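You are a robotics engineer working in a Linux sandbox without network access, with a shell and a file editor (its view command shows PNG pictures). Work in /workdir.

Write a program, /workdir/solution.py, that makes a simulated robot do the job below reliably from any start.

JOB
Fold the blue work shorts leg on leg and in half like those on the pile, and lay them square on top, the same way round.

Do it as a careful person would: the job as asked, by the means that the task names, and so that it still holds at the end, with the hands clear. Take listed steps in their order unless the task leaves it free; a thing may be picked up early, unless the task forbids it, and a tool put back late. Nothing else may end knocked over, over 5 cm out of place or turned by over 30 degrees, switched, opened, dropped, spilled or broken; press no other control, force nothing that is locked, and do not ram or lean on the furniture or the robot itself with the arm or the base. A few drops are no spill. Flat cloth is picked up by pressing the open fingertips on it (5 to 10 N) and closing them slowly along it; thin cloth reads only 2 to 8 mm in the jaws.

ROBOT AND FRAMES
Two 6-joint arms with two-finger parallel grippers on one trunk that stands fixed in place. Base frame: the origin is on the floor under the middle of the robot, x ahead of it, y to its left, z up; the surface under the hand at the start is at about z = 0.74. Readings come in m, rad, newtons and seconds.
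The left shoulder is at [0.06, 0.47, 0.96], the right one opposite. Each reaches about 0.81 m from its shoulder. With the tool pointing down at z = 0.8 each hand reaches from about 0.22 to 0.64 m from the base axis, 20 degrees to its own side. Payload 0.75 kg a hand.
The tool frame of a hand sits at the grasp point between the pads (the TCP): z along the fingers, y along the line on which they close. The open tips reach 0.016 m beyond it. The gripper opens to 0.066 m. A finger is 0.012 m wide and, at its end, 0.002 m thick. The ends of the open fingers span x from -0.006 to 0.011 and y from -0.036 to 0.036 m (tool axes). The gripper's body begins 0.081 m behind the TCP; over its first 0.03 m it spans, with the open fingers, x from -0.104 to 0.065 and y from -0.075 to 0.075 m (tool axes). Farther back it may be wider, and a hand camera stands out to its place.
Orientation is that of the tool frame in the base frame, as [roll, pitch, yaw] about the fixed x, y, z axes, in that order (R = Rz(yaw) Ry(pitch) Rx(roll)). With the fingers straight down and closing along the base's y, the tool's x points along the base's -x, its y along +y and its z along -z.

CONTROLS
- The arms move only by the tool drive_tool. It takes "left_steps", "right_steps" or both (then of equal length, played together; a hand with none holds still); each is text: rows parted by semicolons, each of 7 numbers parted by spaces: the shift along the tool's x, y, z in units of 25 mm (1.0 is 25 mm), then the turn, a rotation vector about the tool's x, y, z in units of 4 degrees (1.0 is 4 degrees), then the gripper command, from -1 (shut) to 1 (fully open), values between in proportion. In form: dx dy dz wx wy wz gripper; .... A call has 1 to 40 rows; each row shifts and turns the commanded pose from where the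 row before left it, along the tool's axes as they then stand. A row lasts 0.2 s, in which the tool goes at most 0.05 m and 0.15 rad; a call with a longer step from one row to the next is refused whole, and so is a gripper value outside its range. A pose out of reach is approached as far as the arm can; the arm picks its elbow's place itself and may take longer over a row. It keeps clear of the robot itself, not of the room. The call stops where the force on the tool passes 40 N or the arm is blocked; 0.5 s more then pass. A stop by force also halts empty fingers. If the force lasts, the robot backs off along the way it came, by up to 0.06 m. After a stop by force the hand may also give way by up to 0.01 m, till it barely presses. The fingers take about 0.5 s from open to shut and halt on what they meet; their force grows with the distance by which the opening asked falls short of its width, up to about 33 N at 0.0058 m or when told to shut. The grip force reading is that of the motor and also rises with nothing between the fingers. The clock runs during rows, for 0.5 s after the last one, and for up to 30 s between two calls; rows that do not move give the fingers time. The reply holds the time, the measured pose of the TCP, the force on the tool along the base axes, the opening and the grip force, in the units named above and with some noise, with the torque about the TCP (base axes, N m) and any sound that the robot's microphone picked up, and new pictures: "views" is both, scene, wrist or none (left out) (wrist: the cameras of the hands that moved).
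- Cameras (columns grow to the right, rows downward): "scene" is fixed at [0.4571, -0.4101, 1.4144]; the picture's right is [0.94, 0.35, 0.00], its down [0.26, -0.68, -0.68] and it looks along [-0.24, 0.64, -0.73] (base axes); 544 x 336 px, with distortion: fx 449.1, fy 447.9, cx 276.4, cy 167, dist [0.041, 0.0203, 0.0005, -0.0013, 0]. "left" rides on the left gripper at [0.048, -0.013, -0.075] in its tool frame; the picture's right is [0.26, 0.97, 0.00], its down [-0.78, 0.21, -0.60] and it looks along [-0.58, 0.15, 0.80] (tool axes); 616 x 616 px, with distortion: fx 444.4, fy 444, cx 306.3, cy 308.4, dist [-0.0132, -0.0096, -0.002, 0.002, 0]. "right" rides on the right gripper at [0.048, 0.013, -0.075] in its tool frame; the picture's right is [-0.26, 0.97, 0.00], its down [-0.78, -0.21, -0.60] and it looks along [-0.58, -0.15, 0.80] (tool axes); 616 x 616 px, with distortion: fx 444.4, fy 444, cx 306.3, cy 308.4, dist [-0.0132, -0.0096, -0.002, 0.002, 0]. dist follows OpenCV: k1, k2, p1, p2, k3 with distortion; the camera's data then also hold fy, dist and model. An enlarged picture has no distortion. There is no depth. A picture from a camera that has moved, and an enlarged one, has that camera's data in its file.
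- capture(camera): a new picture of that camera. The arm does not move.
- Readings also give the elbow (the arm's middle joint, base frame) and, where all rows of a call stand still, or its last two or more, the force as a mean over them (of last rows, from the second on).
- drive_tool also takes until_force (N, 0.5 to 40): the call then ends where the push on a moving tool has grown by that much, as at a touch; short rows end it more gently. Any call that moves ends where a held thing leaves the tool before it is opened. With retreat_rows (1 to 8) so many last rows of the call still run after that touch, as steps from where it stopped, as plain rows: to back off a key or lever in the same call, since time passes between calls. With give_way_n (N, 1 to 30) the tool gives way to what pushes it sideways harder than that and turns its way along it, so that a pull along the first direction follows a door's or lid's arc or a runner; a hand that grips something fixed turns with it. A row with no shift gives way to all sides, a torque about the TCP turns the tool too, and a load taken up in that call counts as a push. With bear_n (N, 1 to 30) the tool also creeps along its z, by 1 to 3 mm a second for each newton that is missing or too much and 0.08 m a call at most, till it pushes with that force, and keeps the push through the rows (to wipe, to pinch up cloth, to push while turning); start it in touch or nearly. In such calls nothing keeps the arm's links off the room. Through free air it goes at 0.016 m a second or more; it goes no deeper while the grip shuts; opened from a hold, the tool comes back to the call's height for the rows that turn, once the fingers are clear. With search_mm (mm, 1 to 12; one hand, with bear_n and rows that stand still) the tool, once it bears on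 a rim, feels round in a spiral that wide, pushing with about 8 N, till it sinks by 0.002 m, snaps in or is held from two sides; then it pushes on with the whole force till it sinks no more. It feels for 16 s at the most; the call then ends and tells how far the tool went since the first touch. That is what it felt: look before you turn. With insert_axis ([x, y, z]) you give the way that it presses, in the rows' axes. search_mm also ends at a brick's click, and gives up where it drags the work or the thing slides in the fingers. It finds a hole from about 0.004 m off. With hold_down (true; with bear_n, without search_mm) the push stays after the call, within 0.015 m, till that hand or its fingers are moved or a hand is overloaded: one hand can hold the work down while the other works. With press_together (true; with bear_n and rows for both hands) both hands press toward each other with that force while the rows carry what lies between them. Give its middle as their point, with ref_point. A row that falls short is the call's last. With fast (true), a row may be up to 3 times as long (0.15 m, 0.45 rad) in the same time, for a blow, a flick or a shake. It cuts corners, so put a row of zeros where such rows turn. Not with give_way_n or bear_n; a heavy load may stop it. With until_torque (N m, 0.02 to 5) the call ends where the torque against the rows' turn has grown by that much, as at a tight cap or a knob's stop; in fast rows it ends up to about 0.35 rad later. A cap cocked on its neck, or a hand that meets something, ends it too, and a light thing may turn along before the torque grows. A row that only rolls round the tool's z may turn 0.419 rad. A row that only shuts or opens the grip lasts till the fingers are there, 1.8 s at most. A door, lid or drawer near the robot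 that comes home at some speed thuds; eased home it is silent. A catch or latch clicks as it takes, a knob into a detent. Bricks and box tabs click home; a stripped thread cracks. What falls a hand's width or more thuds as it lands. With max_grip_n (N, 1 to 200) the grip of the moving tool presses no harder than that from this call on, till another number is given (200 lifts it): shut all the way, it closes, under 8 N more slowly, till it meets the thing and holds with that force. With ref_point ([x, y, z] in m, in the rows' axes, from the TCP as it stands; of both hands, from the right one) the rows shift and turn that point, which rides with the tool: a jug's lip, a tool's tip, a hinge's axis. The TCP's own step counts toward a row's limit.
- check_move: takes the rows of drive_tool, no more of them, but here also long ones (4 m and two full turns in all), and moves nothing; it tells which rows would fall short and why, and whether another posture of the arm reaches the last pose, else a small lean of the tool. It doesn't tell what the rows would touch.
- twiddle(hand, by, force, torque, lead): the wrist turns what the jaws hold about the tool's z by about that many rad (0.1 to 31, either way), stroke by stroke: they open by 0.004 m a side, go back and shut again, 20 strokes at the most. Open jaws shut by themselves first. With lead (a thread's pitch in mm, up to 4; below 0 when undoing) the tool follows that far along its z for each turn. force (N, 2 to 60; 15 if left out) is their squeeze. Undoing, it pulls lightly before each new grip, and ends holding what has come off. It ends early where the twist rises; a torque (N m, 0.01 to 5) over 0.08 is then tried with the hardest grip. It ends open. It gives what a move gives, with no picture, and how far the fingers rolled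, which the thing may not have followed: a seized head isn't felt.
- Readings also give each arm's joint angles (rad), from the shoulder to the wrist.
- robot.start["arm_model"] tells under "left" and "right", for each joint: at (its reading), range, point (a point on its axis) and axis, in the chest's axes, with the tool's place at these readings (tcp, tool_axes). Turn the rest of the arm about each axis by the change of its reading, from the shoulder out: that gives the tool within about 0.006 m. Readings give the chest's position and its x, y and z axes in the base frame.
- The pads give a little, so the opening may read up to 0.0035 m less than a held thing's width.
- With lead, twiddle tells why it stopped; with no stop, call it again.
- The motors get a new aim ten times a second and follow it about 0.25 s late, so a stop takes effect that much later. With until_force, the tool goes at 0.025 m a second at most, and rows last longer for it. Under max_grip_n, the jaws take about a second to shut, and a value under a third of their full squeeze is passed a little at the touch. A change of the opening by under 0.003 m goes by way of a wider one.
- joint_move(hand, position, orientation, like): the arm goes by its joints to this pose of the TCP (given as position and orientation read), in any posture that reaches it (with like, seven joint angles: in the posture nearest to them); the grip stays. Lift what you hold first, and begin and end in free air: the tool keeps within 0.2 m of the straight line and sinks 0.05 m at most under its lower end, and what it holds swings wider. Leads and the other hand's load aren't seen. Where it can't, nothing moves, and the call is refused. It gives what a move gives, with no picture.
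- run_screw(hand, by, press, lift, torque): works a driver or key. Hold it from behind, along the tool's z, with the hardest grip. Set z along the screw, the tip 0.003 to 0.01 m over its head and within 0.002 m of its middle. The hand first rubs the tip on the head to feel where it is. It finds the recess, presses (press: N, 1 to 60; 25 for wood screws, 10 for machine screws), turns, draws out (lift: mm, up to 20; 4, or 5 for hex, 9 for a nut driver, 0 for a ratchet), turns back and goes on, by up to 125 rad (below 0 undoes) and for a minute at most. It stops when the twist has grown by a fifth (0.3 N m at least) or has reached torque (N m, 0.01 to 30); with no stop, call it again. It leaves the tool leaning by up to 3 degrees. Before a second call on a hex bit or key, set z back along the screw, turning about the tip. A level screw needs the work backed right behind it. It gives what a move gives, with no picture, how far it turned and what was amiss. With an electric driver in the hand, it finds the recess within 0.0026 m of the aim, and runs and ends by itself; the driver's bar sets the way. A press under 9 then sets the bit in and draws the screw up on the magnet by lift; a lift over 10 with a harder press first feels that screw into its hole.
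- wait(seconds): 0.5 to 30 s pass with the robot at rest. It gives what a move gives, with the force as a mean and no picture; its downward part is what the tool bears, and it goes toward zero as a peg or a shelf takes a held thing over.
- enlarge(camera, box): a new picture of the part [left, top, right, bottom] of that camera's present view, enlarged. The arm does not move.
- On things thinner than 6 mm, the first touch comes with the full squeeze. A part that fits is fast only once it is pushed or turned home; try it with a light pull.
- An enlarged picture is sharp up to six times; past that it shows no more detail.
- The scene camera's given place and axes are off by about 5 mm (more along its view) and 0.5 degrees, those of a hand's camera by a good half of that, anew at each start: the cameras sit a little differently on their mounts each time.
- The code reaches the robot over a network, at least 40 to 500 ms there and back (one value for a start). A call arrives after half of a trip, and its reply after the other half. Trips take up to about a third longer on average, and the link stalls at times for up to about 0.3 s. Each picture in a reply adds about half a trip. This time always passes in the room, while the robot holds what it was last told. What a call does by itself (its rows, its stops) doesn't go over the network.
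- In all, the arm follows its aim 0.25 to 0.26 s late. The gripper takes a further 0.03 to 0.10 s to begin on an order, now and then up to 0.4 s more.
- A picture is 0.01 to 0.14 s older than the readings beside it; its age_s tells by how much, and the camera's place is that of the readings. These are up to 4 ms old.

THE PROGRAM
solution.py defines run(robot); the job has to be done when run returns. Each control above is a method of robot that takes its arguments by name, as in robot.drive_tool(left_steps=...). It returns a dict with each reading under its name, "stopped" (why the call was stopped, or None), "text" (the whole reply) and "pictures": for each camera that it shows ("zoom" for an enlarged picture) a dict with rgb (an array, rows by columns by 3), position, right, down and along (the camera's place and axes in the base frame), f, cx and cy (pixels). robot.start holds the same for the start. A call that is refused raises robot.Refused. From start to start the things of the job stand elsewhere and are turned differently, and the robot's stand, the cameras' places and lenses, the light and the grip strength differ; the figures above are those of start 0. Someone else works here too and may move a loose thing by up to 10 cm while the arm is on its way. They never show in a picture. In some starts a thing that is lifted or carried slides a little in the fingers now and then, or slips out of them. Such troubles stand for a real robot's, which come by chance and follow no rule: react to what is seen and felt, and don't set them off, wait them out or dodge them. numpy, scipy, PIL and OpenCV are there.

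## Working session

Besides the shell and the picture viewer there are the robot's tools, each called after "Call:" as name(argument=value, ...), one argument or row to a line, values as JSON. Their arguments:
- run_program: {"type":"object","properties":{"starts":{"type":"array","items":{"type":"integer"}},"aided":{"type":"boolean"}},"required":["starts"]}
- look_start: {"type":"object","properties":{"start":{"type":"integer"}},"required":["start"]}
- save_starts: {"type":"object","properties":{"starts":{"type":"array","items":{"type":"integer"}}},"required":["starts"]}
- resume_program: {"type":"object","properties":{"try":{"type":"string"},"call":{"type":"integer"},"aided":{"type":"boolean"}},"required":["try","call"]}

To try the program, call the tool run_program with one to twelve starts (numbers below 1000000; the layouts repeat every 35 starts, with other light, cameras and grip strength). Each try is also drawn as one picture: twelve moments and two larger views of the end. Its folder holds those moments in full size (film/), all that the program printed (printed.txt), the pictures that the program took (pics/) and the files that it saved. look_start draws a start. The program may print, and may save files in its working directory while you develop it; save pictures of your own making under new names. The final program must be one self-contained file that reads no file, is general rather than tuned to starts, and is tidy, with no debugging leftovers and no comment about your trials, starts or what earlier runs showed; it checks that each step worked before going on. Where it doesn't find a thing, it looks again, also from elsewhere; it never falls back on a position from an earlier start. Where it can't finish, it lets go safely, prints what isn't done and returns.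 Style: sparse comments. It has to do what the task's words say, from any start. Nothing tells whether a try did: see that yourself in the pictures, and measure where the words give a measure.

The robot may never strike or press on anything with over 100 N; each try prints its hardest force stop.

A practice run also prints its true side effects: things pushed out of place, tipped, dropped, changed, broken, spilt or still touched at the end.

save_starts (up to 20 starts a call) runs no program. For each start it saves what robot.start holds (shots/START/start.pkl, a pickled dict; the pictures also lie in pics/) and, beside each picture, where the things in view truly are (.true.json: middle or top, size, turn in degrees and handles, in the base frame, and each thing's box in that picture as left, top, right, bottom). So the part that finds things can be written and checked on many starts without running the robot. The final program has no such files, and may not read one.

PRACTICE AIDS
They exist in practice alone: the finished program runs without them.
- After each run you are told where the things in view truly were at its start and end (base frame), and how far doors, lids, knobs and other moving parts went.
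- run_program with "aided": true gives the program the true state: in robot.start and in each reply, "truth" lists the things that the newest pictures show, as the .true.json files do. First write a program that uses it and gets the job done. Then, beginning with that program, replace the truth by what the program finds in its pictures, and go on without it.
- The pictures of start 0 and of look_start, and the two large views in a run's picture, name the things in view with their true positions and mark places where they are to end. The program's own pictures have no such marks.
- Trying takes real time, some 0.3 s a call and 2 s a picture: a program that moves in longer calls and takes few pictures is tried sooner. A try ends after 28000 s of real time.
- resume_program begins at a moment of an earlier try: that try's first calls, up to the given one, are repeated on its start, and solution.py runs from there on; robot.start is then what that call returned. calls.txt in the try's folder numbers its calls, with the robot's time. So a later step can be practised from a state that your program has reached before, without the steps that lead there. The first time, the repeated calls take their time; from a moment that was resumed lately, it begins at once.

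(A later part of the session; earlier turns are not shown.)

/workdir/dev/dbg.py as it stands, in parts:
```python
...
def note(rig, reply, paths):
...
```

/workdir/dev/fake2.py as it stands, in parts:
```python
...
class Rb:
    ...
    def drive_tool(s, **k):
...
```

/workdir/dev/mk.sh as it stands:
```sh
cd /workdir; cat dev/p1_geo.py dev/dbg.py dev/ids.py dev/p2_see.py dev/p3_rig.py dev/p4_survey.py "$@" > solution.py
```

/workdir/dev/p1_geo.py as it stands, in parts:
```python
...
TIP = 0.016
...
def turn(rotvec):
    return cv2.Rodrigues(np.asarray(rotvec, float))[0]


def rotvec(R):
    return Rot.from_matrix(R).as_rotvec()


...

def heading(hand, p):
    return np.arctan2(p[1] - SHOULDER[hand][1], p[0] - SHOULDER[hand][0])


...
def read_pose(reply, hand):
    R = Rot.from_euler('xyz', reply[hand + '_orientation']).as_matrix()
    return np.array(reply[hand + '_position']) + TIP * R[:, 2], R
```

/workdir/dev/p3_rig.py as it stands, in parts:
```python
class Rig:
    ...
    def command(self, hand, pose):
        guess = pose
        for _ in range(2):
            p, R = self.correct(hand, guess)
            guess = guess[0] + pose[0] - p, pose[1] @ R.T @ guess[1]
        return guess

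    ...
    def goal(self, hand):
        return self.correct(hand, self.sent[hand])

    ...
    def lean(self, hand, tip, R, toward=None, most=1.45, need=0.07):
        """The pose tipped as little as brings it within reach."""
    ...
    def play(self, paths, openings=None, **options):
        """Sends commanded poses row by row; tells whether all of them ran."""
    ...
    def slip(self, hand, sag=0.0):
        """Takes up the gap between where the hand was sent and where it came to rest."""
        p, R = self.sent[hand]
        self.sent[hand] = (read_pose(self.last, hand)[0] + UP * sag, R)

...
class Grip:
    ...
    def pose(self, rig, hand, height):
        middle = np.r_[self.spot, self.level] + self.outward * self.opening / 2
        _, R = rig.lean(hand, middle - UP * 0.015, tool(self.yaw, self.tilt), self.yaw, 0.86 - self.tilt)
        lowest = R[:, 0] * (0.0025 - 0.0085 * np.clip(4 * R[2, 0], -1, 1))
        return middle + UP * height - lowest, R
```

```bash
cd /workdir; cat dev/p2_see.py
```

```text
class View:
    """A picture, split into cloth and table, with the rays to the cloth's edge."""

    def __init__(self, name, reply):
        pic = reply['pictures'][name]
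        self.name = name
        self.origin = np.array(pic['position'], float)
        self.axes = np.array([pic['right'], pic['down'], pic['along']], float).T
        self.K = np.array([[pic['f'], 0, pic['cx']], [0, pic.get('fy', pic['f']), pic['cy']], [0, 0, 1]])
        self.dist = np.array(pic.get('dist', np.zeros(5)), float)
        if name in HANDS:
            self.tip, self.R = read_pose(reply, name)
            self.levers = levers(name, self.tip, self.R)
        self.rgb = cv2.GaussianBlur(pic['rgb'].astype('f4'), (0, 0), 1.0) + 4
        red, blue = self.rgb[..., 0], self.rgb[..., 2]
        hue = np.log(blue / red)
        box = np.ones((3, 3), 'u1')
        cloth, table = [cv2.morphologyEx(m.astype('u1'), cv2.MORPH_OPEN, box, iterations=2) for m in
                        ((hue > 0.25) & (blue > 50), ((hue < -0.06) & (red > 100)) | ((hue < 0.08) & (red > 200)))]
        self.label = cloth.astype('f4') - table
        to_cloth, to_table = [cv2.distanceTransform(1 - m, cv2.DIST_L2, 3) for m in (cloth, table)]
        own = (to_cloth <= to_table).astype('u1')
        rows, cols = np.nonzero((own > cv2.erode(own, box)) & (to_cloth + to_table < 7))
        soft = cv2.GaussianBlur(own.astype('f4'), (0, 0), 2.0)
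        out = -np.stack([cv2.Sobel(soft, -1, 1, 0)[rows, cols], cv2.Sobel(soft, -1, 0, 1)[rows, cols]], 1)
        out /= np.linalg.norm(out, axis=1, keepdims=True) + 1e-9
        pixels = np.stack([cols, rows], 1) + 0.5 * out
        self.rays, self.next = self.cast(pixels), self.cast(pixels + out[:, ::-1] * [1, -1])

    def cast(self, pixels):
        if not len(pixels):
            return np.zeros((0, 3))
        flat = cv2.undistortPoints(np.asarray(pixels, float).reshape(-1, 1, 2), self.K, self.dist).reshape(-1, 2)
        return np.c_[flat, np.ones(len(flat))]

    def camera(self, errors):
        """errors[name]: the mount's turn and shift, then the joints' offsets."""
        e = errors[self.name]
        if self.name not in HANDS:
            return self.origin + self.axes @ e[3:6], turn(e[:3]) @ self.axes
        Q = turn(e[6:] @ self.levers[0])
        origin = self.tip + e[6:] @ self.levers[1] + Q @ (self.origin - self.tip + self.R @ e[3:6])
        return origin, Q @ turn(self.R @ e[:3]) @ self.axes

    def land(self, errors, rays, z):
        origin, axes = self.camera(errors)
        d = rays @ axes.T
        return origin[:2] + d[:, :2] * ((z - origin[2]) / np.minimum(d[:, 2], -1e-3))[:, None]

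    def edge(self, errors, z):
        """Edge points on the level z, their outward normals, and their rays."""
        points = self.land(errors, self.rays, z)
        along = self.land(errors, self.next, z) - points
        normals = along[:, ::-1] * [1, -1] / (np.linalg.norm(along, axis=1, keepdims=True) + 1e-12)
        origin, _ = self.camera(errors)
        ok = np.linalg.norm(points - origin[:2], axis=1) < 2.2 * (origin[2] - z)
        _, first = np.unique(np.round(points[ok] / 0.006), axis=0, return_index=True)
        keep = np.flatnonzero(ok)[first]
        return points[keep], normals[keep], self.rays[keep]

    def sample(self, errors, image, xy, z):
        """The image's values at a grid of places; zero where it doesn't show them."""
        origin, axes = self.camera(errors)
        d = (np.concatenate([xy, np.full(xy.shape[:-1] + (1,), z)], -1) - origin) @ axes
        x, y = d[..., 0] / np.maximum(d[..., 2], 1e-3), d[..., 1] / np.maximum(d[..., 2], 1e-3)
        r2 = np.minimum(x * x + y * y, 1.3)
        k1, k2, p1, p2 = self.dist[:4]
        s = 1 + k1 * r2 + k2 * r2 * r2
        u = self.K[0, 2] + self.K[0, 0] * (x * s + 2 * p1 * x * y + p2 * (r2 + 2 * x * x))
        v = self.K[1, 2] + self.K[1, 1] * (y * s + p1 * (r2 + 2 * y * y) + 2 * p2 * x * y)
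        return cv2.remap(image, np.where(r2 < 1.3, u, -9).astype('f4'), v.astype('f4'), cv2.INTER_NEAREST)


CELL = 0.005
GRID = np.stack(np.meshgrid(np.arange(0.0, 1.0, CELL), np.arange(-1.0, 0.8, CELL), indexing='ij'), -1)


def offset(points, outline):
    """Distance of each point outside the outline, and the outward normal there."""
    step = np.roll(outline, -1, 0) - outline
    rel = points[:, None] - outline
    rel = rel - np.clip((rel * step).sum(2) / (step * step).sum(1), 0, 1)[..., None] * step
    normals = step[:, ::-1] * [1, -1] / np.linalg.norm(step, axis=1, keepdims=True)
    across = (rel * normals).sum(2)
    far = np.hypot(rel[..., 0], rel[..., 1])
    near, each = (far - 1e-4 * np.abs(across)).argmin(1), np.arange(len(points))
    return far[each, near] * np.sign(across[each, near]), normals[near]


def plan_view(views, errors, z=TABLE):
    """The table from above: 1 cloth, -1 bare, 0 unseen."""
    seen = np.array([v.sample(errors, v.label, GRID, z) for v in views])
    return seen.sum(0) / np.maximum(np.abs(seen).sum(0), 1)


def search(plan, outline, angles, allowed=None):
    """The pose at which the outline best covers cloth and is ringed by bare table."""
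    best = (-np.inf, None)
    n = int(np.linalg.norm(outline, axis=1).max() / CELL) + 8
    for angle in angles:
        inside = np.zeros((2 * n + 1, 2 * n + 1), 'u1')
        cv2.fillPoly(inside, [np.round(8 * (place([0, 0, angle], outline)[:, ::-1] / CELL + n)).astype('i4')], 1, shift=3)
        ring = cv2.dilate(inside, cv2.getStructuringElement(cv2.MORPH_ELLIPSE, (13, 13))) - inside
        score = cv2.filter2D(plan.astype('f4'), -1, inside.astype('f4') - ring, borderType=cv2.BORDER_CONSTANT)
        if allowed is not None:
            score[~allowed] = -np.inf
        i = np.unravel_index(score.argmax(), score.shape)
        if score[i] > best[0]:
            best = (score[i], np.array([*GRID[i], angle]))
    return best[1]


def matched(points, normals, outline, pose, gate):
    gap, out = offset(points, place(pose, outline))
    return (np.abs(gap) < gate) & ((normals * out).sum(1) > 0.6), gap, out


def calibrate(views, pose):
    """Fits the flat shorts' pose together with the errors of the cameras and the joints."""
    spread = {'scene': np.array([0.009] * 3 + [0.005, 0.005, 0.008])}
    spread.update({h: np.array([0.005] * 3 + [0.003] * 3 + [0.01, 0.01, 0.01, 0.035, 0.035, 0.05]) for h in HANDS})
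    scale = np.concatenate([[0.1] * 3, *spread.values()])
    start = np.concatenate([pose, np.zeros(len(scale) - 3)])

    def unpack(x):
        x = start + x * scale
        return x[:3], dict(zip(spread, np.split(x[3:], [6, 18])))

    x, z = np.zeros(len(scale)), TABLE + 0.003
    for gate in (0.06, 0.045, 0.03, 0.02, 0.012, 0.008, 0.006):
        pose, errors = unpack(x)
        pairs = []
        for view in views:
            points, normals, rays = view.edge(errors, z)
            ok, gap, out = matched(points, normals, FLAT, pose, gate)
            pairs.append((view, rays[ok], within(pose, points[ok] - gap[ok, None] * out[ok]), within([0, 0, pose[2]], out[ok])))

        def gaps(x):
            pose, errors = unpack(x)
            return np.concatenate([((within(pose, v.land(errors, rays, z)) - foot) * out).sum(1) for v, rays, foot, out in pairs])

        for _ in range(2):
            r = gaps(x)
            J = np.array([gaps(x + 1e-3 * e) - r for e in np.eye(len(x))]).T / 1e-3
            weight = 1 / (1 + (3 * r / gate) ** 2) / 0.006 ** 2
            x = x - np.linalg.solve(J.T @ (J * weight[:, None]) + np.eye(len(x)), J.T @ (weight * r) + x)
    return unpack(x)


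def refine(views, errors, outline, pose, z=TABLE + 0.003, keep=None, gates=(0.04, 0.025, 0.015, 0.008)):
    """Moves the outline onto the edges seen; also gives the length of edge that fits."""
    points, normals = [np.vstack(part) for part in zip(*[v.edge(errors, z)[:2] for v in views])]
    start = pose = np.array(pose, float)
    for gate in np.repeat(gates, 3):
        ok, gap, out = matched(points, normals, outline, pose, gate)
        if keep is not None:
            ok &= keep(within(pose, points))
        arms = points[ok] - pose[:2]
        J = np.c_[out[ok], arms[:, 0] * out[ok, 1] - arms[:, 1] * out[ok, 0]]
        weight = 1 / (1 + (3 * gap[ok] / gate) ** 2)
        prior = np.diag([0.02, 0.02, 0.001])
        pose = pose + np.linalg.solve(J.T @ (J * weight[:, None]) + prior, J.T @ (weight * gap[ok]) + prior @ (start - pose))
    return pose, 0.02 * len(np.unique(np.round(points[ok] / 0.02), axis=0))


def agreement(plan, outline, pose, slack=0.015):
    """Areas: cloth seen inside the outline, table seen inside it, cloth seen just outside it."""
    inside = np.zeros(plan.shape, 'u1')
    cv2.fillPoly(inside, [np.round(8 * (place(pose, outline) - GRID[0, 0])[:, ::-1] / CELL).astype('i4')], 1, shift=3)
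    depth = CELL * (cv2.distanceTransform(inside, cv2.DIST_L2, 3) - cv2.distanceTransform(1 - inside, cv2.DIST_L2, 3))
    rim = (depth < -slack) & (depth > -slack - 0.02)
    return np.array([((plan > 0.5) & (depth > 0)).sum(), ((plan < -0.5) & (depth > slack)).sum(), ((plan > 0.5) & rim).sum()]) * CELL ** 2
```

```bash
cd /workdir; cat dev/p3_rig.py dev/p4_survey.py dev/dbg.py dev/e9.py
```

```text
class Rig:
    """Moves the fingertips to true poses, allowing for the errors that the pictures revealed."""

    def __init__(self, robot):
        self.robot = robot
        self.last = dict(robot.start)
        self.errors = {'scene': np.zeros(6), 'left': np.zeros(12), 'right': np.zeros(12)}
        self.sent = {h: read_pose(self.last, h) for h in HANDS}
        self.opening = {h: 0.066 if self.width(h) > 0.05 else 0.0 for h in HANDS}
        self.pictured = robot.start

    def width(self, hand):
        return self.last[hand + '_width']

    def correct(self, hand, pose):
        axes, shifts = levers(hand, *pose)
        e = self.errors[hand][6:]
        return pose[0] + e @ shifts, turn(e @ axes) @ pose[1]

    def command(self, hand, pose):
        guess = pose
        for _ in range(2):
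            p, R = self.correct(hand, guess)
            guess = guess[0] + pose[0] - p, pose[1] @ R.T @ guess[1]
        return guess

    def at(self, hand):
        return self.correct(hand, read_pose(self.last, hand))

    def goal(self, hand):
        return self.correct(hand, self.sent[hand])

    def room(self, hand, tip, R):
        return arm(hand, *self.command(hand, (np.asarray(tip, float), R)))[2]

    def lean(self, hand, tip, R, toward=None, most=1.45, need=0.07):
        """The pose tipped as little as brings it within reach."""
        tip = np.asarray(tip, float)
        toward = heading(hand, tip) if toward is None else toward
        best = (-np.inf, R)
        for tilt in sorted(np.arange(-0.7, most, 0.03), key=abs):
            Q = swing(tilt, toward) @ R
            best = max(best, (self.room(hand, tip, Q), Q), key=lambda b: b[0])
            if best[0] >= need:
                break
        if best[0] < 0.02: say('LOW ROOM', hand, tip, round(best[0], 3))  #DBG
        return tip, best[1]

    def views(self):
        return [View(name, self.pictured) for name in self.pictured['pictures']]

    def play(self, paths, openings=None, **options):
        """Sends commanded poses row by row; tells whether all of them ran."""
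        count = len(next(iter(paths.values())))
        for first in range(0, count, 40):
            steps = {}
            for hand, path in paths.items():
                rows = []
                for i in range(first, min(first + 40, count)):
                    (p0, R0), (p, R) = self.sent[hand], path[i]
                    if openings and hand in openings:
                        self.opening[hand] = openings[hand][i]
                    shift = R0.T @ (p - p0 - TIP * (R[:, 2] - R0[:, 2])) / 0.025
                    grip = np.clip(self.opening[hand] / 0.033 - 1, -1, 1)
                    rows.append(' '.join(f'{v:.4f}' for v in (*shift, *np.degrees(rotvec(R0.T @ R)) / 4, grip)))
                    self.sent[hand] = path[i]
                steps[hand + '_steps'] = '; '.join(rows)
            reply = self.robot.drive_tool(**steps, **{k: v for k, v in options.items() if k != 'views' or first + 40 >= count})
            self.last.update(reply)
            if reply.get('pictures'):
                self.pictured = reply
            note(self, reply, paths)  #DBG
            if reply['stopped'] or 'reach' in reply['text']:
                self.sent.update({h: read_pose(self.last, h) for h in paths})
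                return False
        return True

    def go(self, ways, step=0.045, openings=None, rest=0, **options):
        """Takes each hand through its list of poses, both in step."""
        ways = {h: list(way) for h, way in ways.items()}
        for _ in range(3):
            paths, leg = {h: [] for h in ways}, []
            now = {h: self.goal(h) for h in ways}
            for k in range(max(map(len, ways.values()))):
                to = {h: way[min(k, len(way) - 1)] for h, way in ways.items()}
                spin = {h: rotvec(now[h][1].T @ to[h][1]) for h in ways}
                need = max(max(np.linalg.norm(to[h][0] - now[h][0]) / step, np.linalg.norm(spin[h]) / 0.13) for h in ways)
                count = max(1, int(np.ceil(need - 1e-3)))
                leg += [k] * count
                for h in ways:
                    paths[h] += [self.command(h, (now[h][0] + (to[h][0] - now[h][0]) * t, now[h][1] @ turn(spin[h] * t)))
                                 for t in np.arange(1, count + 1) / count]
                now = to
            if self.play({h: path + path[-1:] * rest for h, path in paths.items()},
                         {h: [w] * (len(leg) + rest) for h, w in (openings or {}).items()}, **options):
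                return True
            if 'force' in str(self.last['stopped']):
                break
            reached = np.argmin(sum(np.linalg.norm([p - self.sent[h][0] for p, _ in paths[h]], axis=1) for h in ways))
            ways = {h: way[min(leg[reached] + 1, len(way) - 1):] for h, way in ways.items()}
        return False

    def slip(self, hand, sag=0.0):
        """Takes up the gap between where the hand was sent and where it came to rest."""
        p, R = self.sent[hand]
        self.sent[hand] = (read_pose(self.last, hand)[0] + UP * sag, R)

    def hover(self, grips, height, **options):
        return self.go({h: [g.pose(self, h, height)] for h, g in grips.items()}, openings={h: g.opening for h, g in grips.items()}, **options)

    def pinch(self, grips, **options):
        """From a hover: presses the fingertips on the cloth, closes them and lifts a little."""
        for h in grips:
            self.slip(h, (self.sent[h][0] - read_pose(self.last, h)[0])[2])
        self.hover(grips, -0.006, step=0.02)
        say('   landed', {h: ((self.at(h)[0] - g.pose(self, h, 0)[0]) * 1000).round().tolist() for h, g in grips.items()})  #DBG
        force = max(g.force for g in grips.values())
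        count = int(np.ceil(max(g.opening for g in grips.values()) / 0.008))
        share = np.r_[0, 0, 0, np.arange(1, count + 1) / count, 1, 1]
        self.play({h: [(self.sent[h][0] + g.shift() * s + UP * 1e-4 * i, self.sent[h][1]) for i, s in enumerate(share)] for h, g in grips.items()},
                  {h: g.opening * (1 - share) for h, g in grips.items()}, bear_n=force)
        held = {h: self.at(h)[0] for h in grips}
        self.go({h: [(self.goal(h)[0] + UP * 0.03 - 0.03 * self.goal(h)[1][:, 2], self.goal(h)[1])] for h in grips}, step=0.03, **options)
        for h in grips:
            self.slip(h, 0.008)
        return held

    def release(self, hands, opening=0.03, rise=0.07, **options):
        self.play({h: [self.sent[h]] * 2 for h in hands}, {h: [opening] * 2 for h in hands})
        self.go({h: [(self.goal(h)[0] + UP * rise, self.goal(h)[1])] for h in hands}, step=0.03, **options)


class Grip:
    """A pinch across an edge: one finger stays on the cloth at a spot, the other closes in from outside."""

    def __init__(self, spot, outward, yaw, opening, force, level=TABLE, tilt=0.0, share=1.0):
        self.spot, self.yaw, self.opening, self.force, self.level, self.tilt, self.share = spot, yaw, opening, force, level, tilt, share
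        across = unit(yaw + np.pi / 2)
        self.outward = np.r_[across * np.sign(across @ outward), 0.0]

    def shift(self):
        return -self.outward * self.opening / 2 * self.share

    def pose(self, rig, hand, height):
        middle = np.r_[self.spot, self.level] + self.outward * self.opening / 2
        _, R = rig.lean(hand, middle - UP * 0.015, tool(self.yaw, self.tilt), self.yaw, 0.86 - self.tilt)
        lowest = R[:, 0] * (0.0025 - 0.0085 * np.clip(4 * R[2, 0], -1, 1))
        return middle + UP * height - lowest, R


OUTLOOKS = [(0.36, 0.2, 1.08, -0.7, -0.25), (0.5, 0.15, 1.02, 0.0, -0.35), (0.33, 0.3, 1.05, -1.4, 0.0), (0.3, 0.16, 0.92, -0.5, 0.3)]


def outlook(rig, x, y, z, yaw, tilt, middle=0.0):
    """Both hands look at the table from mirrored poses."""
    ways = {h: [rig.lean(h, (x, middle + s * y, z), tool(s * yaw, tilt))] for h, s in zip(HANDS, (1, -1))}
    rig.go(ways, openings=dict.fromkeys(HANDS, 0.066), rest=1, views='wrist')
    return rig.views()


def survey(rig):
    """Finds the flat shorts, and from them the errors of the arms and cameras."""
    views = rig.views()
    for attempt in range(3):
        for x, y, z, yaw, tilt in OUTLOOKS:
            views += outlook(rig, x, y, z + 0.03 * attempt, yaw, tilt)
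        pose, errors = calibrate(views, search(plan_view(views, rig.errors), FLAT, np.arange(-0.6, 0.61, 0.1)))
        covered, bare, _ = agreement(plan_view(views, errors), FLAT, pose)
        worst = max(agreement(plan_view([v], errors), FLAT, pose, 0.01)[1] for v in views if v.name in HANDS)
        say('SURVEY', pose, covered, bare, worst, np.degrees(errors['left'][6:]).round(1), np.degrees(errors['right'][6:]).round(1))  #DBG
        if covered > 0.18 and worst < 0.0015:
            rig.errors = errors
            return pose
        views = []
    raise GiveUp('the flat shorts were not found')


import pickle, time
np.set_printoptions(precision=3, suppress=True, linewidth=170)
LOG = open('log.txt', 'w'); CALLS = []; KEEP = {}
def say(*a): print(*a, file=LOG, flush=True)
def note(rig, reply, paths):
    import inspect
    tag = next(f.function for f in inspect.stack(0)[2:] if f.function not in ('go', 'hover', 'play', '<dictcomp>'))
    CALLS.append((tag, {k: v for k, v in reply.items() if k != 'pictures'}))
    for l in reply['text'].split('\n'):
        if any(w in l for w in ('reach', 'stop', 'sound', 'left the')): say('   !!', l[:150])
    for h in paths:
        p, R = rig.at(h)
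        say(f"#{len(CALLS)} [{reply['time_s']:.1f}] {tag} {h[0]} p={p} e={((p - rig.goal(h)[0]) * 1000).round()} tilt={np.degrees(np.arccos(-R[2, 2])):.0f} F={reply[h + '_force']} w={reply[h + '_width']}")
    if reply.get('pictures'):
        KEEP.setdefault('pics', []).append((len(CALLS), tag, {**{k: v for k, v in reply.items() if k != 'pictures'}, 'pictures': {n: {**p, 'rgb': cv2.imencode('.jpg', p['rgb'], [1, 96])[1]} for n, p in reply['pictures'].items()}}))
    KEEP['errors'] = rig.errors
def dump():
    pickle.dump((CALLS, KEEP), open('log.pkl', 'wb'))
# H: material, side inset; W: u, material; force; slack; bulge
PLAN = {31: (0.03, 0.012, 0.13, 0.025, 14, 0.0), 20: (0.03, 0.012, 0.13, 0.025, 14, 0.02), 11: (0.045, 0.012, 0.13, 0.04, 14, 0.0), 26: (0.02, 0.012, 0.13, 0.018, 14, 0.0),
        24: (0.03, 0.012, 0.08, 0.025, 14, 0.0), 12: (0.03, 0.02, 0.16, 0.025, 14, 0.0), 21: (0.03, 0.012, 0.13, 0.025, 19, 0.0), 17: (0.045, 0.012, 0.08, 0.025, 19, 0.02),
        7: (0.02, 0.012, 0.08, 0.018, 10, 0.0), 28: (0.03, 0.008, 0.16, 0.018, 14, 0.02), 10: (0.045, 0.02, 0.10, 0.04, 19, 0.0), 3: (0.03, 0.012, 0.10, 0.03, 10, -0.01)}
def half_width(u): return np.interp(u, HALF[9:0:-1, 0], HALF[9:0:-1, 1])
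def side_point(u, sign):
    slope = (half_width(u + 0.02) - half_width(u - 0.02)) / 0.04
    n = np.array([-slope, sign]); return np.array([u, sign * half_width(u)]), n / np.linalg.norm(n)
def angle(v): return np.arctan2(v[1], v[0])
def wrap(a): return (a + np.pi) % (2 * np.pi) - np.pi
def edge_grip(hand, pose, point, normal, depth, force, near=None, **kw):
    spot = place(pose, point - depth * normal); out = place([0, 0, pose[2]], normal)
    near = heading(hand, spot) if near is None else near
    yaw = near + wrap(2 * (angle(out) + np.pi / 2 - near)) / 2
    return Grip(spot, out, yaw, min(0.066, depth + 0.014), force, **kw)
def shift(rig, pose, goal):
    mid = place(pose, [-0.02, 0]); d = goal - pose[:2]; way = within([0, 0, pose[2]], d)
    us = np.arange(-0.04, 0.17, 0.005)
    u = min(us, key=lambda u: abs(wrap(angle(side_point(u, -1)[0] - [-0.02, 0]) - angle(way))))
    point, normal = side_point(u, -1)
    if angle(way) > -0.6: point, normal = np.array([0.24, 0.26 * np.tan(angle(way))]), np.array([1.0, 0])
    g = {'right': edge_grip('right', pose, point, normal, 0.04, 14)}
    if normal[0] == 1: g['right'] = Grip(place(pose, point - [0.03, -0.03]), np.array([0, -1.0]), 0.3, 0.066, 14, share=0)
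    say('SHIFT', d, point)
    rig.hover(g, 0.12); rig.hover(g, 0.025); held = rig.pinch(g)['right']; R = rig.goal('right')[1]
    at = lambda t, z: rig.lean('right', np.r_[held[:2] + t * d, z], R)
    rig.go({'right': [at(0.1, 0.81), at(1.15, 0.815), at(1.15, 0.79)]}, step=0.025, views='both')
    rig.release(['right'])
    views = outlook(rig, 0.38, 0.19, 1.06, -0.7, -0.25, -0.02)
    guess = search(plan_view(views, rig.errors), FLAT, np.arange(-0.4, 0.41, 0.05))
    pose, n = refine(views, rig.errors, FLAT, guess, keep=lambda uv: uv[:, 1] > -0.1); say('AFTER SHIFT', pose, n)
    return pose
def fold(rig, pose, mH, iH, uW, mW, force, slack):
    def grips(pose):
        return {'right': edge_grip('right', pose, np.array([-0.24, 0.315 - iH]), np.array([-1.0, 0]), mH, force, tilt=0.6), 'left': edge_grip('left', pose, *side_point(uW, 1), mW, force)}
    g = grips(pose); rig.hover(g, 0.16); rig.hover(g, 0.025, views='both')
    p2, n = refine(rig.views(), rig.errors, FLAT, pose, keep=lambda uv: uv[:, 1] > -0.1); say('AT HOVER', (p2 - pose) * 1000, n)
    held = rig.pinch(g, views='both'); uv = {h: within(pose, g[h].spot) for h in HANDS}; say('GRIPS', uv, {h: within(pose, held[h][:2]) for h in HANDS}, [rig.width(h) for h in HANDS])
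    R0 = {h: rig.goal(h)[1] for h in HANDS}; end = np.array([0.44, 0.12, 0.1]); KEEP['end'] = end
    def at(t, shape):
        frame = pose + (end - pose) * t; o = {}
        for h, s in zip(HANDS, (-1, 1)):
            v, z = shape(uv[h][1]); p = np.r_[place(frame, [uv[h][0] + s * slack / 2, v]), TABLE + 0.012 + z]
            o[h] = rig.lean(h, p, turn(UP * (frame[2] - pose[2])) @ R0[h])
        return o
    hang = lambda a: lambda s: (a * np.arcsinh(s / a), np.hypot(a, s) - a)
    arc = lambda q, b=0.3, up=0.0: lambda s: (q * s, up + 0.95 * s * (b * np.sqrt(1 - min(1, q * q)) + (1 - b) * (1 - abs(q))))
    W = lambda *pts: {h: [p[h] for p in pts] for h in HANDS}
    rig.go(W(at(0, hang(0.6)), at(0, hang(0.15)), at(0.5, hang(0.15)), at(1, hang(0.15))), step=0.025, views='both')
    rig.go(W(at(1, arc(0.35)), at(1, arc(0))), step=0.03, views='both')
    rig.go(W(at(1, arc(-0.3)), at(1, arc(-0.6))), step=0.03, views='both')
    rig.go(W(at(1, arc(-0.85)), at(1, arc(-0.97, up=0.01))), step=0.025, views='both')
    rig.release(HANDS)
    outlook(rig, 0.36, 0.2, 1.08, -0.7, -0.25); outlook(rig, 0.5, 0.15, 1.02, 0.0, -0.35)
def run(robot):
    rig = Rig(robot); t0 = time.time()
    try:
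        pose = survey(rig)
        pose = shift(rig, pose, np.array([0.495, -0.105]))
        fold(rig, pose, *PLAN[which(robot)])
    except GiveUp as e: print('QUIT', e)
    finally: print('real', round(time.time() - t0), 'sim', rig.last['time_s']); dump()
```

```bash
cd /workdir; cat dev/fake2.py dev/viz.py dev/mont.py
```

```text
"""kinematic dry run with rendered flat scene: python3 dev/fake2.py START"""
import sys, pickle, os, json, numpy as np, importlib.util, cv2, time
from scipy.spatial.transform import Rotation as Rot
os.makedirs('/tmp/fk', exist_ok=True); os.chdir('/tmp/fk')
spec = importlib.util.spec_from_file_location('s', '/workdir/solution.py'); S = importlib.util.module_from_spec(spec); spec.loader.exec_module(S)
class Rb:
    class Refused(Exception): pass
    def __init__(s, n):
        s.start = pickle.load(open(f'/workdir/shots/{n}/start.pkl', 'rb')); s.st = dict(s.start); s.st.pop('pictures')
        C = np.array([t for t in json.load(open(f'/workdir/shots/{n}/pics/000_right.true.json'))['things'] if 'corners' in t][0]['corners'])[:, :2]
        s.polys = [(S.place([*(C.max(0) + C.min(0)) / 2, 0], S.FLAT), 0.743)]; s.mount = {}; s.cam = s.start['pictures']
        for h in S.HANDS:
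            p, R = S.read_pose(s.start, h); c = s.cam[h]; s.mount[h] = (R.T @ (c['position'] - p), R.T @ np.array([c['right'], c['down'], c['along']]).T)
        s.start['pictures'] = {n: s.pic(n) for n in s.cam}
    def pic(s, n):
        c = dict(s.cam[n]); c['dist'] = np.zeros(5)
        if n in S.HANDS:
            p, R = S.read_pose(s.st, n); c['position'] = p + R @ s.mount[n][0]; c['right'], c['down'], c['along'] = (R @ s.mount[n][1]).T
        H, W = c['rgb'].shape[:2]; im = np.zeros((H, W, 3), 'u1'); im[:] = (220, 180, 130)
        for P, z in s.polys:
            P = np.vstack([a + (b - a) * np.linspace(0, 1, 20)[:, None] for a, b in zip(P, np.roll(P, -1, 0))])
            d = np.c_[P, np.full(len(P), z)] - c['position']; zz = np.maximum(d @ c['along'], 0.01)
            cv2.fillPoly(im, [np.round(8 * np.c_[c['cx'] + c['f'] * (d @ c['right']) / zz, c['cy'] + c['fy'] * (d @ c['down']) / zz]).astype('i4')], (70, 90, 140), shift=3)
        c['rgb'] = im; return c
    def drive_tool(s, **k):
        n = 0
        for h in S.HANDS:
            if h + '_steps' not in k: continue
            p = np.array(s.st[h + '_position']); R = Rot.from_euler('xyz', s.st[h + '_orientation']).as_matrix()
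            rows = np.array([[float(v) for v in r.split()] for r in k[h + '_steps'].split(';')]); n = len(rows); low = 9
            assert n <= 40
            for r in rows:
                assert np.linalg.norm(r[:3]) * 0.025 <= 0.0501 and np.radians(4 * np.linalg.norm(r[3:6])) <= 0.1501 and abs(r[6]) <= 1, r
                p = p + R @ r[:3] * 0.025; R = R @ Rot.from_rotvec(np.radians(4 * r[3:6])).as_matrix(); low = min(low, S.arm(h, p + 0.016 * R[:, 2], R)[2])
            if low < 0.0: S.say('ROW OUT', h, low)
            s.st[h + '_position'] = list(p); s.st[h + '_orientation'] = list(Rot.from_matrix(R).as_euler('xyz')); s.st[h + '_width'] = max(0.007, (r[6] + 1) * 0.033)
        s.st['time_s'] += 0.2 * n + 0.8; s.st['text'] = ''; r = dict(s.st)
        if k.get('views'): r['pictures'] = {n: s.pic(n) for n in s.cam if (n + '_steps' in k) or (n == 'scene' and k['views'] != 'wrist')}
        return r
if __name__ == '__main__':
    r = Rb(int(sys.argv[1])); S.FAKE = r
    if hasattr(S, 'shift'):
        o = S.outlook; t0 = S.shift
        def shift(rig, pose, goal):
            r.polys = [(S.place([*goal, 0], S.FLAT), 0.743)]; return t0(rig, pose, goal)
        S.shift = shift
    t = time.time(); S.run(r); os.system("grep -E 'OUT|LOW' log.txt | head -6")
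import json, cv2, numpy as np, pickle, glob, os
from mont import mont
def load(path):
    c = json.load(open(path.replace('.png', '.json')))
    for k in ('position', 'right', 'down', 'along', 'dist'):
        if k in c: c[k] = np.array(c[k], float)
    c['rgb'] = cv2.imread(path)[:, :, ::-1].copy()
    return c
def project(c, P):
    d = P - c['position']
    z = d @ c['along']; zz = np.maximum(z, 1e-6)
    x = d @ c['right'] / zz; y = d @ c['down'] / zz
    k1, k2, p1, p2, k3 = c.get('dist', np.zeros(5)); r2 = x * x + y * y
    ok = (z > 0.01) & (r2 < 1.3)
    s = 1 + k1 * r2 + k2 * r2 ** 2
    u = c['cx'] + c['f'] * (x * s + 2 * p1 * x * y + p2 * (r2 + 2 * x * x))
    v = c['cy'] + c.get('fy', c['f']) * (y * s + p1 * (r2 + 2 * y * y) + 2 * p2 * x * y)
    return np.where(ok, u, -99), np.where(ok, v, -99)
def top(c, z=0.743, box=(0.0, 0.95, -0.9, 0.6), res=0.002, grid=True):
    xs = np.arange(box[1], box[0], -res); ys = np.arange(box[3], box[2], -res)
    X, Y = np.meshgrid(xs, ys, indexing='ij')
    u, v = project(c, np.stack([X, Y, np.full_like(X, z)], -1))
    im = cv2.remap(c['rgb'][:, :, ::-1], u.astype('f4'), v.astype('f4'), cv2.INTER_LINEAR)
    if grid:
        for x in np.arange(np.ceil(box[0] * 10) / 10, box[1], 0.1):
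            r = int(round((box[1] - x) / res)); im[r:r + 1, ::4] = (0, 255, 0); cv2.putText(im, f'{x:.1f}', (0, r), 0, 0.4, (0, 255, 0))
        for y in np.arange(np.ceil(box[2] * 10) / 10, box[3], 0.1):
            r = int(round((box[3] - y) / res)); im[::4, r:r + 1] = (0, 255, 0); cv2.putText(im, f'{y:.1f}', (r, im.shape[0] - 3), 0, 0.4, (0, 255, 0))
    return im
import sys, cv2, numpy as np
def mont(files, out, cols=3, w=616):
    ims = []
    for f in files:
        im = cv2.imread(f) if isinstance(f, str) else f
        im = cv2.resize(im, (w, int(im.shape[0] * w / im.shape[1])), interpolation=cv2.INTER_AREA)
        if isinstance(f, str): cv2.putText(im, '/'.join(f.split('/')[-3::2]) if f.count('/') > 1 else f, (4, 14), 0, 0.45, (0, 255, 255), 1)
        ims.append(im)
    rows = []
    for i in range(0, len(ims), cols):
        r = ims[i:i + cols]; H = max(x.shape[0] for x in r)
        r = [np.pad(x, ((0, H - x.shape[0]), (0, 0), (0, 0))) for x in r] + [np.zeros((H, w, 3), np.uint8)] * (cols - len(r))
        rows.append(np.hstack(r))
    cv2.imwrite(out, np.vstack(rows))
if __name__ == '__main__':
    import os; mont([f for f in sys.argv[3:] if os.path.exists(f)], '/workdir/pics/m.png', int(sys.argv[1]), int(sys.argv[2]))
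```

View /workdir/start0/pics/000_scene.png

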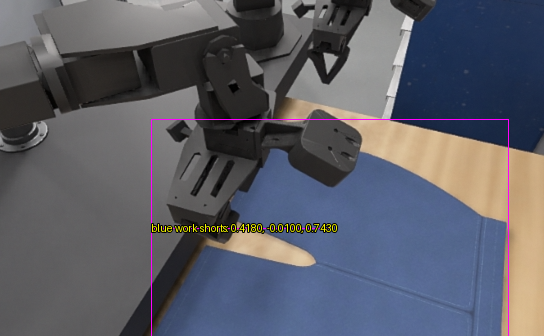

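```bash
cd /workdir; ls runs/011_start31 runs/011_start31/film; cat shots/0/pics/000_scene.true.json | head -c 3000; tail -5 runs/011_start31/printed.txt
```

```text
runs/011_start31:
calls.txt
film
film.png
log.pkl
log.txt
pics
printed.txt
solution.py

runs/011_start31/film:
00_0s.png
01_11s.png
02_14s.png
03_21s.png
04_31s.png
05_37s.png
06_40s.png
07_42s.png
08_50s.png
09_54s.png
10_57s.png
11_62s.png
{"time_s": 0.0, "things": [{"name": "blue work shorts", "centre": [0.418, -0.01, 0.743], "corners": [[0.18, -0.327, 0.746], [0.659, -0.205, 0.75], [0.66, 0.189, 0.746], [0.18, 0.307, 0.746]], "top_z": 0.757, "box": [151, 119, 508, 340]}]}real 835 sim 62.2
```

```bash
cd /workdir; python3 - <<'E'
s = open('dev/p3_rig.py').read()
s = s.replace("guess = guess[0] + pose[0] - p, pose[1] @ R.T @ guess[1]", "guess = guess[0] + pose[0] - p, turn(rotvec(pose[1] @ R.T @ guess[1]))")
old = s[s.index("    def play("):s.index("    def slip(")]
new = '''    def play(self, paths, openings=None, **options):
        """Sends commanded poses row by row; tells whether all of them ran."""
        rows = {h: [] for h in paths}
        for i in range(len(next(iter(paths.values())))):
            pairs = {h: (self.sent[h], path[i]) for h, path in paths.items()}
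            count = max(strides(a, b, 0.049, 0.147) for a, b in pairs.values())
            for h, (a, b) in pairs.items():
                if openings and h in openings:
                    self.opening[h] = openings[h][i]
                for k in range(count):
                    (p0, R0), (p, R) = between(a, b, k / count), between(a, b, (k + 1) / count)
                    shift = R0.T @ (p - p0 - TIP * (R[:, 2] - R0[:, 2])) / 0.025
                    grip = np.clip(self.opening[h] / 0.033 - 1, -1, 1)
                    rows[h].append(' '.join(f'{v:.4f}' for v in (*shift, *np.degrees(rotvec(R0.T @ R)) / 4, grip)))
                self.sent[h] = b
        count = len(next(iter(rows.values())))
        for first in range(0, count, 40):
            steps = {h + '_steps': '; '.join(rows[h][first:first + 40]) for h in paths}
            reply = self.robot.drive_tool(**steps, **{k: v for k, v in options.items() if k != 'views' or first + 40 >= count})
            self.last.update(reply)
            if reply.get('pictures'):
                self.pictured = reply
            note(self, reply, paths)  #DBG
            if reply['stopped'] or 'reach' in reply['text']:
                self.sent.update({h: read_pose(self.last, h) for h in paths})
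                return False
        return True

    def go(self, ways, step=0.045, openings=None, rest=0, **options):
        """Takes each hand through its list of poses, both in step."""
        ways = {h: list(way) for h, way in ways.items()}
        for _ in range(3):
            paths, leg = {h: [] for h in ways}, []
            now = {h: self.goal(h) for h in ways}
            for k in range(max(map(len, ways.values()))):
                to = {h: way[min(k, len(way) - 1)] for h, way in ways.items()}
                count = max(strides(now[h], to[h], step, 0.13) for h in ways)
                leg += [k] * count
                for h in ways:
                    poses = [self.lean(h, *between(now[h], to[h], i / count), need=0.04) for i in range(1, count)]
                    paths[h] += [self.command(h, pose) for pose in poses + [to[h]]]
                now = to
            if self.play({h: path + path[-1:] * rest for h, path in paths.items()},
                         {h: [w] * (len(leg) + rest) for h, w in (openings or {}).items()}, **options):
                return True
            if 'force' in str(self.last['stopped']):
                break
            reached = np.argmin(sum(np.linalg.norm([p - self.sent[h][0] for p, _ in paths[h]], axis=1) for h in ways))
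            ways = {h: way[min(leg[reached] + 1, len(way) - 1):] for h, way in ways.items()}
        return False

'''
s = s.replace(old, new)
s = s.replace("np.arange(-0.7, most, 0.03)", "np.arange(-0.72, most, 0.03)")
open('dev/p3_rig.py', 'w').write(s)
g = open('dev/p1_geo.py').read()
g = g.replace('''def heading(hand, p):''', '''def between(a, b, share):
    return a[0] + (b[0] - a[0]) * share, a[1] @ turn(rotvec(a[1].T @ b[1]) * share)


def strides(a, b, step, spin):
    """The number of rows from one pose to another."""
    angle = np.linalg.norm(rotvec(a[1].T @ b[1]))
    return max(1, int(np.ceil(max((np.linalg.norm(b[0] - a[0]) + TIP * angle) / step, angle / spin))))


def heading(hand, p):''')
open('dev/p1_geo.py', 'w').write(g)
E
sh dev/mk.sh dev/e9.py; for s in 31 20 11 26 24 12 21 17 7 28 10 3; do echo == $s; python3 dev/fake2.py $s 2>&1 | tail -8; done; cat /tmp/fk/log.txt
```

```text
== 31
ROW OUT left -0.071459828657569
real 4 sim 56.400000000000006
== 20
ROW OUT left -0.08013452364664825
real 4 sim 57.0
== 11
ROW OUT left -0.11214731251246618
LOW ROOM right [0.224 0.317 0.94 ] 0.018
real 4 sim 58.2
== 26
LOW ROOM right [ 0.735 -0.087  0.815] 0.015
LOW ROOM right [ 0.735 -0.087  0.79 ] -0.041
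LOW ROOM right [ 0.735 -0.087  0.802] -0.012
ROW OUT right -0.061970456641605054
ROW OUT right -0.0619704566416035
LOW ROOM right [ 0.735 -0.087  0.813] 0.011
real 4 sim 58.60000000000001
== 24
ROW OUT left -0.21319871166014176
real 4 sim 57.0
== 12
LOW ROOM left [ 0.606 -0.058  0.78 ] -0.004
ROW OUT left -0.023753459175998914
ROW OUT left -0.023753459175998692
real 4 sim 57.00000000000001
== 21
ROW OUT right -0.004132261736573384
ROW OUT left -0.0812713148162934
real 4 sim 57.00000000000001
== 17
ROW OUT right -0.011519661041839602
ROW OUT left -0.20870087438291535
LOW ROOM right [0.234 0.318 0.94 ] -0.013
ROW OUT right -0.023405667891831516
real 4 sim 57.2
== 7
ROW OUT left -0.2054948003409494
real 4 sim 56.2
== 28
ROW OUT right -0.004972989189005184
LOW ROOM left [ 0.6   -0.064  0.78 ] -0.006
ROW OUT left -0.026050238655973335
ROW OUT left -0.026050238655972224
real 4 sim 57.400000000000006
== 10
ROW OUT right -0.004318170758950857
ROW OUT left -0.2551436940865857
ROW OUT left -0.00283824390607168
real 4 sim 57.2
== 3
ROW OUT right -0.006277514492498526
ROW OUT left -0.24749129197841097
real 4 sim 57.00000000000001
#1 [2.2] outlook l p=[0.36 0.2  1.08] e=[-0. -0. -0.] tilt=14 F=[-0.6, -0.4, -0.5] w=0.066
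#1 [2.2] outlook r p=[ 0.36 -0.2   1.08] e=[ 0.  0. -0.] tilt=14 F=[0.6, 0.1, -0.9] w=0.066
#2 [4.4] outlook l p=[0.5  0.15 1.02] e=[-0. -0. -0.] tilt=12 F=[-0.6, -0.4, -0.5] w=0.066
#2 [4.4] outlook r p=[ 0.5  -0.15  1.02] e=[-0.  0. -0.] tilt=12 F=[0.6, 0.1, -0.9] w=0.066
#3 [7.6] outlook l p=[0.33 0.3  1.05] e=[-0. -0. -0.] tilt=0 F=[-0.6, -0.4, -0.5] w=0.066
#3 [7.6] outlook r p=[ 0.33 -0.3   1.05] e=[-0.  0. -0.] tilt=0 F=[0.6, 0.1, -0.9] w=0.066
#4 [10.2] outlook l p=[0.3  0.16 0.92] e=[-0. -0. -0.] tilt=17 F=[-0.6, -0.4, -0.5] w=0.066
#4 [10.2] outlook r p=[ 0.3  -0.16  0.92] e=[ 0.  0. -0.] tilt=17 F=[0.6, 0.1, -0.9] w=0.066
SURVEY [ 0.42  -0.01  -0.001] 0.253 0.0 0.0 [-0.1  0.1  0.   0.  -0.1  0. ] [ 0.   0.1  0.   0.  -0.   0.1]
SHIFT [ 0.075 -0.095] [ 0.155 -0.224]
#5 [12.4] shift r p=[ 0.57  -0.221  0.86 ] e=[ 0.  0. -0.] tilt=0 F=[0.6, 0.1, -0.9] w=0.054001200000000006
#6 [13.8] shift r p=[ 0.57  -0.221  0.765] e=[ 0.  0. -0.] tilt=0 F=[0.6, 0.1, -0.9] w=0.054001200000000006
#7 [15.0] pinch r p=[ 0.57  -0.221  0.734] e=[ 0.  0. -0.] tilt=0 F=[0.6, 0.1, -0.9] w=0.054001200000000006
   landed {'right': [0.0, 0.0, -6.0]}
#8 [18.2] pinch r p=[ 0.558 -0.198  0.735] e=[ 0.  0. -0.] tilt=0 F=[0.6, 0.1, -0.9] w=0.007
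#9 [19.4] pinch r p=[ 0.558 -0.198  0.795] e=[ 0.  0. -0.] tilt=0 F=[0.6, 0.1, -0.9] w=0.007
#10 [21.8] shift r p=[ 0.644 -0.307  0.782] e=[-0. -0. -8.] tilt=3 F=[0.6, 0.1, -0.9] w=0.007
#11 [23.0] release r p=[ 0.644 -0.307  0.782] e=[-0. -0. -8.] tilt=3 F=[0.6, 0.1, -0.9] w=0.0300003
ROW OUT right -0.006277514492498526
#12 [24.4] release r p=[ 0.644 -0.307  0.852] e=[-0. -0. -8.] tilt=3 F=[0.6, 0.1, -0.9] w=0.0300003
#13 [27.0] outlook l p=[0.38 0.17 1.06] e=[-0. -0. -0.] tilt=14 F=[-0.6, -0.4, -0.5] w=0.066
#13 [27.0] outlook r p=[ 0.38  -0.21   1.052] e=[-0. -0. -8.] tilt=14 F=[0.6, 0.1, -0.9] w=0.066
AFTER SHIFT [ 0.495 -0.105 -0.001] 1.6
ROW OUT left -0.24749129197841097
#14 [30.0] fold r p=[0.263 0.207 0.899] e=[ 0. -0. -8.] tilt=41 F=[0.6, 0.1, -0.9] w=0.0439989
#14 [30.0] fold l p=[0.601 0.136 0.902] e=[-0. -0. -0.] tilt=12 F=[-0.6, -0.4, -0.5] w=0.0439989
#15 [31.6] fold r p=[0.263 0.207 0.764] e=[ 0. -0. -8.] tilt=41 F=[0.6, 0.1, -0.9] w=0.0439989
#15 [31.6] fold l p=[0.601 0.136 0.767] e=[-0. -0.  0.] tilt=12 F=[-0.6, -0.4, -0.5] w=0.0439989
AT HOVER [-0.046  0.115  0.585] 1.26
#16 [32.8] pinch r p=[0.263 0.207 0.733] e=[-0. -0. -8.] tilt=41 F=[0.6, 0.1, -0.9] w=0.0439989
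#16 [32.8] pinch l p=[0.601 0.136 0.736] e=[-0. -0.  0.] tilt=12 F=[-0.6, -0.4, -0.5] w=0.0439989
   landed {'right': [-0.0, -0.0, -14.0], 'left': [-0.0, -0.0, -6.0]}
#17 [35.8] pinch r p=[0.285 0.207 0.734] e=[ 0. -0. -8.] tilt=41 F=[0.6, 0.1, -0.9] w=0.007
#17 [35.8] pinch l p=[0.592 0.116 0.737] e=[-0. -0.  0.] tilt=12 F=[-0.6, -0.4, -0.5] w=0.007
#18 [37.0] pinch r p=[0.285 0.187 0.787] e=[ 0. -0. -8.] tilt=41 F=[0.6, 0.1, -0.9] w=0.007
#18 [37.0] pinch l p=[0.586 0.118 0.796] e=[-0.  0.  0.] tilt=12 F=[-0.6, -0.4, -0.5] w=0.007
GRIPS {'left': array([0.088, 0.224]), 'right': array([-0.21 ,  0.303])} {'left': array([0.097, 0.221]), 'right': array([-0.21 ,  0.311])} [0.007, 0.007]
#19 [41.6] fold l p=[0.515 0.307 0.864] e=[-0.  0. -8.] tilt=12 F=[-0.6, -0.4, -0.5] w=0.007
#19 [41.6] fold r p=[0.204 0.315 0.932] e=[ 0. -0. -8.] tilt=73 F=[0.6, 0.1, -0.9] w=0.007
#20 [44.4] fold l p=[0.533 0.129 0.957] e=[-0.  0. -8.] tilt=12 F=[-0.6, -0.4, -0.5] w=0.007
#20 [44.4] fold r p=[0.226 0.099 1.032] e=[ 0. -0. -8.] tilt=41 F=[0.6, 0.1, -0.9] w=0.007
#21 [46.8] fold l p=[ 0.546 -0.005  0.855] e=[-0.  0. -8.] tilt=25 F=[-0.6, -0.4, -0.5] w=0.007
#21 [46.8] fold r p=[ 0.244 -0.082  0.894] e=[-0. -0. -8.] tilt=41 F=[0.6, 0.1, -0.9] w=0.007
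#22 [49.2] fold l p=[ 0.555 -0.087  0.774] e=[-0.  0. -8.] tilt=54 F=[-0.6, -0.4, -0.5] w=0.007
#22 [49.2] fold r p=[ 0.255 -0.194  0.781] e=[-0. -0. -8.] tilt=35 F=[0.6, 0.1, -0.9] w=0.007
#23 [50.4] release l p=[ 0.555 -0.087  0.774] e=[-0.  0. -8.] tilt=54 F=[-0.6, -0.4, -0.5] w=0.0300003
#23 [50.4] release r p=[ 0.255 -0.194  0.781] e=[-0. -0. -8.] tilt=35 F=[0.6, 0.1, -0.9] w=0.0300003
#24 [51.8] release l p=[ 0.555 -0.087  0.844] e=[-0.  0. -8.] tilt=54 F=[-0.6, -0.4, -0.5] w=0.0300003
#24 [51.8] release r p=[ 0.255 -0.194  0.851] e=[-0. -0. -8.] tilt=35 F=[0.6, 0.1, -0.9] w=0.0300003
#25 [54.8] outlook l p=[0.36  0.2   1.072] e=[-0.  0. -8.] tilt=14 F=[-0.6, -0.4, -0.5] w=0.066
#25 [54.8] outlook r p=[ 0.36  -0.2    1.072] e=[-0. -0. -8.] tilt=14 F=[0.6, 0.1, -0.9] w=0.066
#26 [57.0] outlook l p=[0.5   0.15  1.012] e=[-0.  0. -8.] tilt=12 F=[-0.6, -0.4, -0.5] w=0.066
#26 [57.0] outlook r p=[ 0.5   -0.15   1.012] e=[-0. -0. -8.] tilt=12 F=[0.6, 0.1, -0.9] w=0.066
```

```bash
cd /workdir; python3 - <<'E'
s = open('dev/p3_rig.py').read()
s = s.replace('''                    poses = [self.lean(h, *between(now[h], to[h], i / count), need=0.04) for i in range(1, count)]
                    paths[h] += [self.command(h, pose) for pose in poses + [to[h]]]
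''', '''                    poses = [self.lean(h, *between(now[h], to[h], (i + 1) / count), need=0.04) for i in range(count)]
                    paths[h] += [self.command(h, pose) for pose in poses]
''')
open('dev/p3_rig.py', 'w').write(s)
s = open('dev/e9.py').read()
s = s.replace("np.array([0.495, -0.105]))", "np.array([0.495, min(-0.105, pose[1] - 0.06)]))").replace("end = np.array([0.44, 0.12, 0.1])", "end = np.array([0.44, 0.11, 0.1])")
s = s.replace("12: (0.03, 0.02, 0.16,", "12: (0.03, 0.02, 0.14,").replace("28: (0.03, 0.008, 0.16,", "28: (0.03, 0.008, 0.14,")
open('dev/e9.py', 'w').write(s)
E
sh dev/mk.sh dev/e9.py; for s in 31 20 11 26 24 12 21 17 7 28 10 3; do echo == $s; python3 dev/fake2.py $s 2>&1 | tail -8; done
```

```text
== 31
LOW ROOM left [ 0.579 -0.085  0.781] 0.007
LOW ROOM left [ 0.579 -0.085  0.781] 0.007
ROW OUT left -0.012655034571700696
ROW OUT left -0.012655034571700474
real 4 sim 56.60000000000001
== 20
real 4 sim 57.2
== 11
ROW OUT right -0.030990544180052426
real 4 sim 57.6
== 26
LOW ROOM left [ 0.583 -0.091  0.782] -0.06
LOW ROOM left [ 0.582 -0.082  0.79 ] -0.002
LOW ROOM left [ 0.583 -0.091  0.782] -0.06
ROW OUT left -0.08194165648142215
ROW OUT left -0.08194165648142215
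LOW ROOM left [ 0.583 -0.091  0.805] -0.005
real 4 sim 58.0
== 24
real 4 sim 57.2
== 12
LOW ROOM left [ 0.588 -0.08   0.781] -0.011
LOW ROOM left [ 0.588 -0.08   0.781] -0.011
ROW OUT left -0.031034304690359837
ROW OUT left -0.031034304690359393
real 4 sim 56.60000000000001
== 21
LOW ROOM left [ 0.579 -0.085  0.781] 0.008
LOW ROOM left [ 0.579 -0.085  0.781] 0.008
ROW OUT left -0.012002255957426877
ROW OUT left -0.012002255957426433
real 3 sim 57.00000000000001
== 17
real 3 sim 57.2
== 7
real 4 sim 56.400000000000006
== 28
LOW ROOM left [ 0.582 -0.086  0.781] -0.01
LOW ROOM left [ 0.582 -0.086  0.781] -0.01
ROW OUT left -0.030104498047871964
ROW OUT left -0.030104498047872186
real 4 sim 57.00000000000001
== 10
ROW OUT left -0.002870462892642589
real 3 sim 57.2
== 3
real 4 sim 57.00000000000001
```

```bash
cd /workdir; sed -i 's/end = np.array(\[0.44, 0.11, 0.1\])/end = np.array([0.44, 0.123, 0.12])/' dev/e9.py; sh dev/mk.sh dev/e9.py; for s in 31 20 11 26 24 12 21 17 7 28 10 3; do echo == $s; python3 dev/fake2.py $s 2>&1 | tail -8 | head -3; done
```

```text
== 31
real 4 sim 57.00000000000001
== 20
real 3 sim 57.4
== 11
ROW OUT right -0.030990544180052426
real 3 sim 57.6
== 26
LOW ROOM left [ 0.587 -0.075  0.782] -0.014
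LOW ROOM left [ 0.587 -0.075  0.782] -0.014
ROW OUT left -0.03381182095150881
== 24
real 4 sim 57.2
== 12
real 4 sim 57.00000000000001
== 21
real 4 sim 57.400000000000006
== 17
LOW ROOM right [0.23  0.317 0.94 ] -0.004
LOW ROOM right [0.23  0.317 0.94 ] -0.004
ROW OUT right -0.019163647822035654
== 7
real 3 sim 56.400000000000006
== 28
real 4 sim 57.400000000000006
== 10
ROW OUT left -0.002870462892642589
real 3 sim 57.6
== 3
real 3 sim 57.2
```

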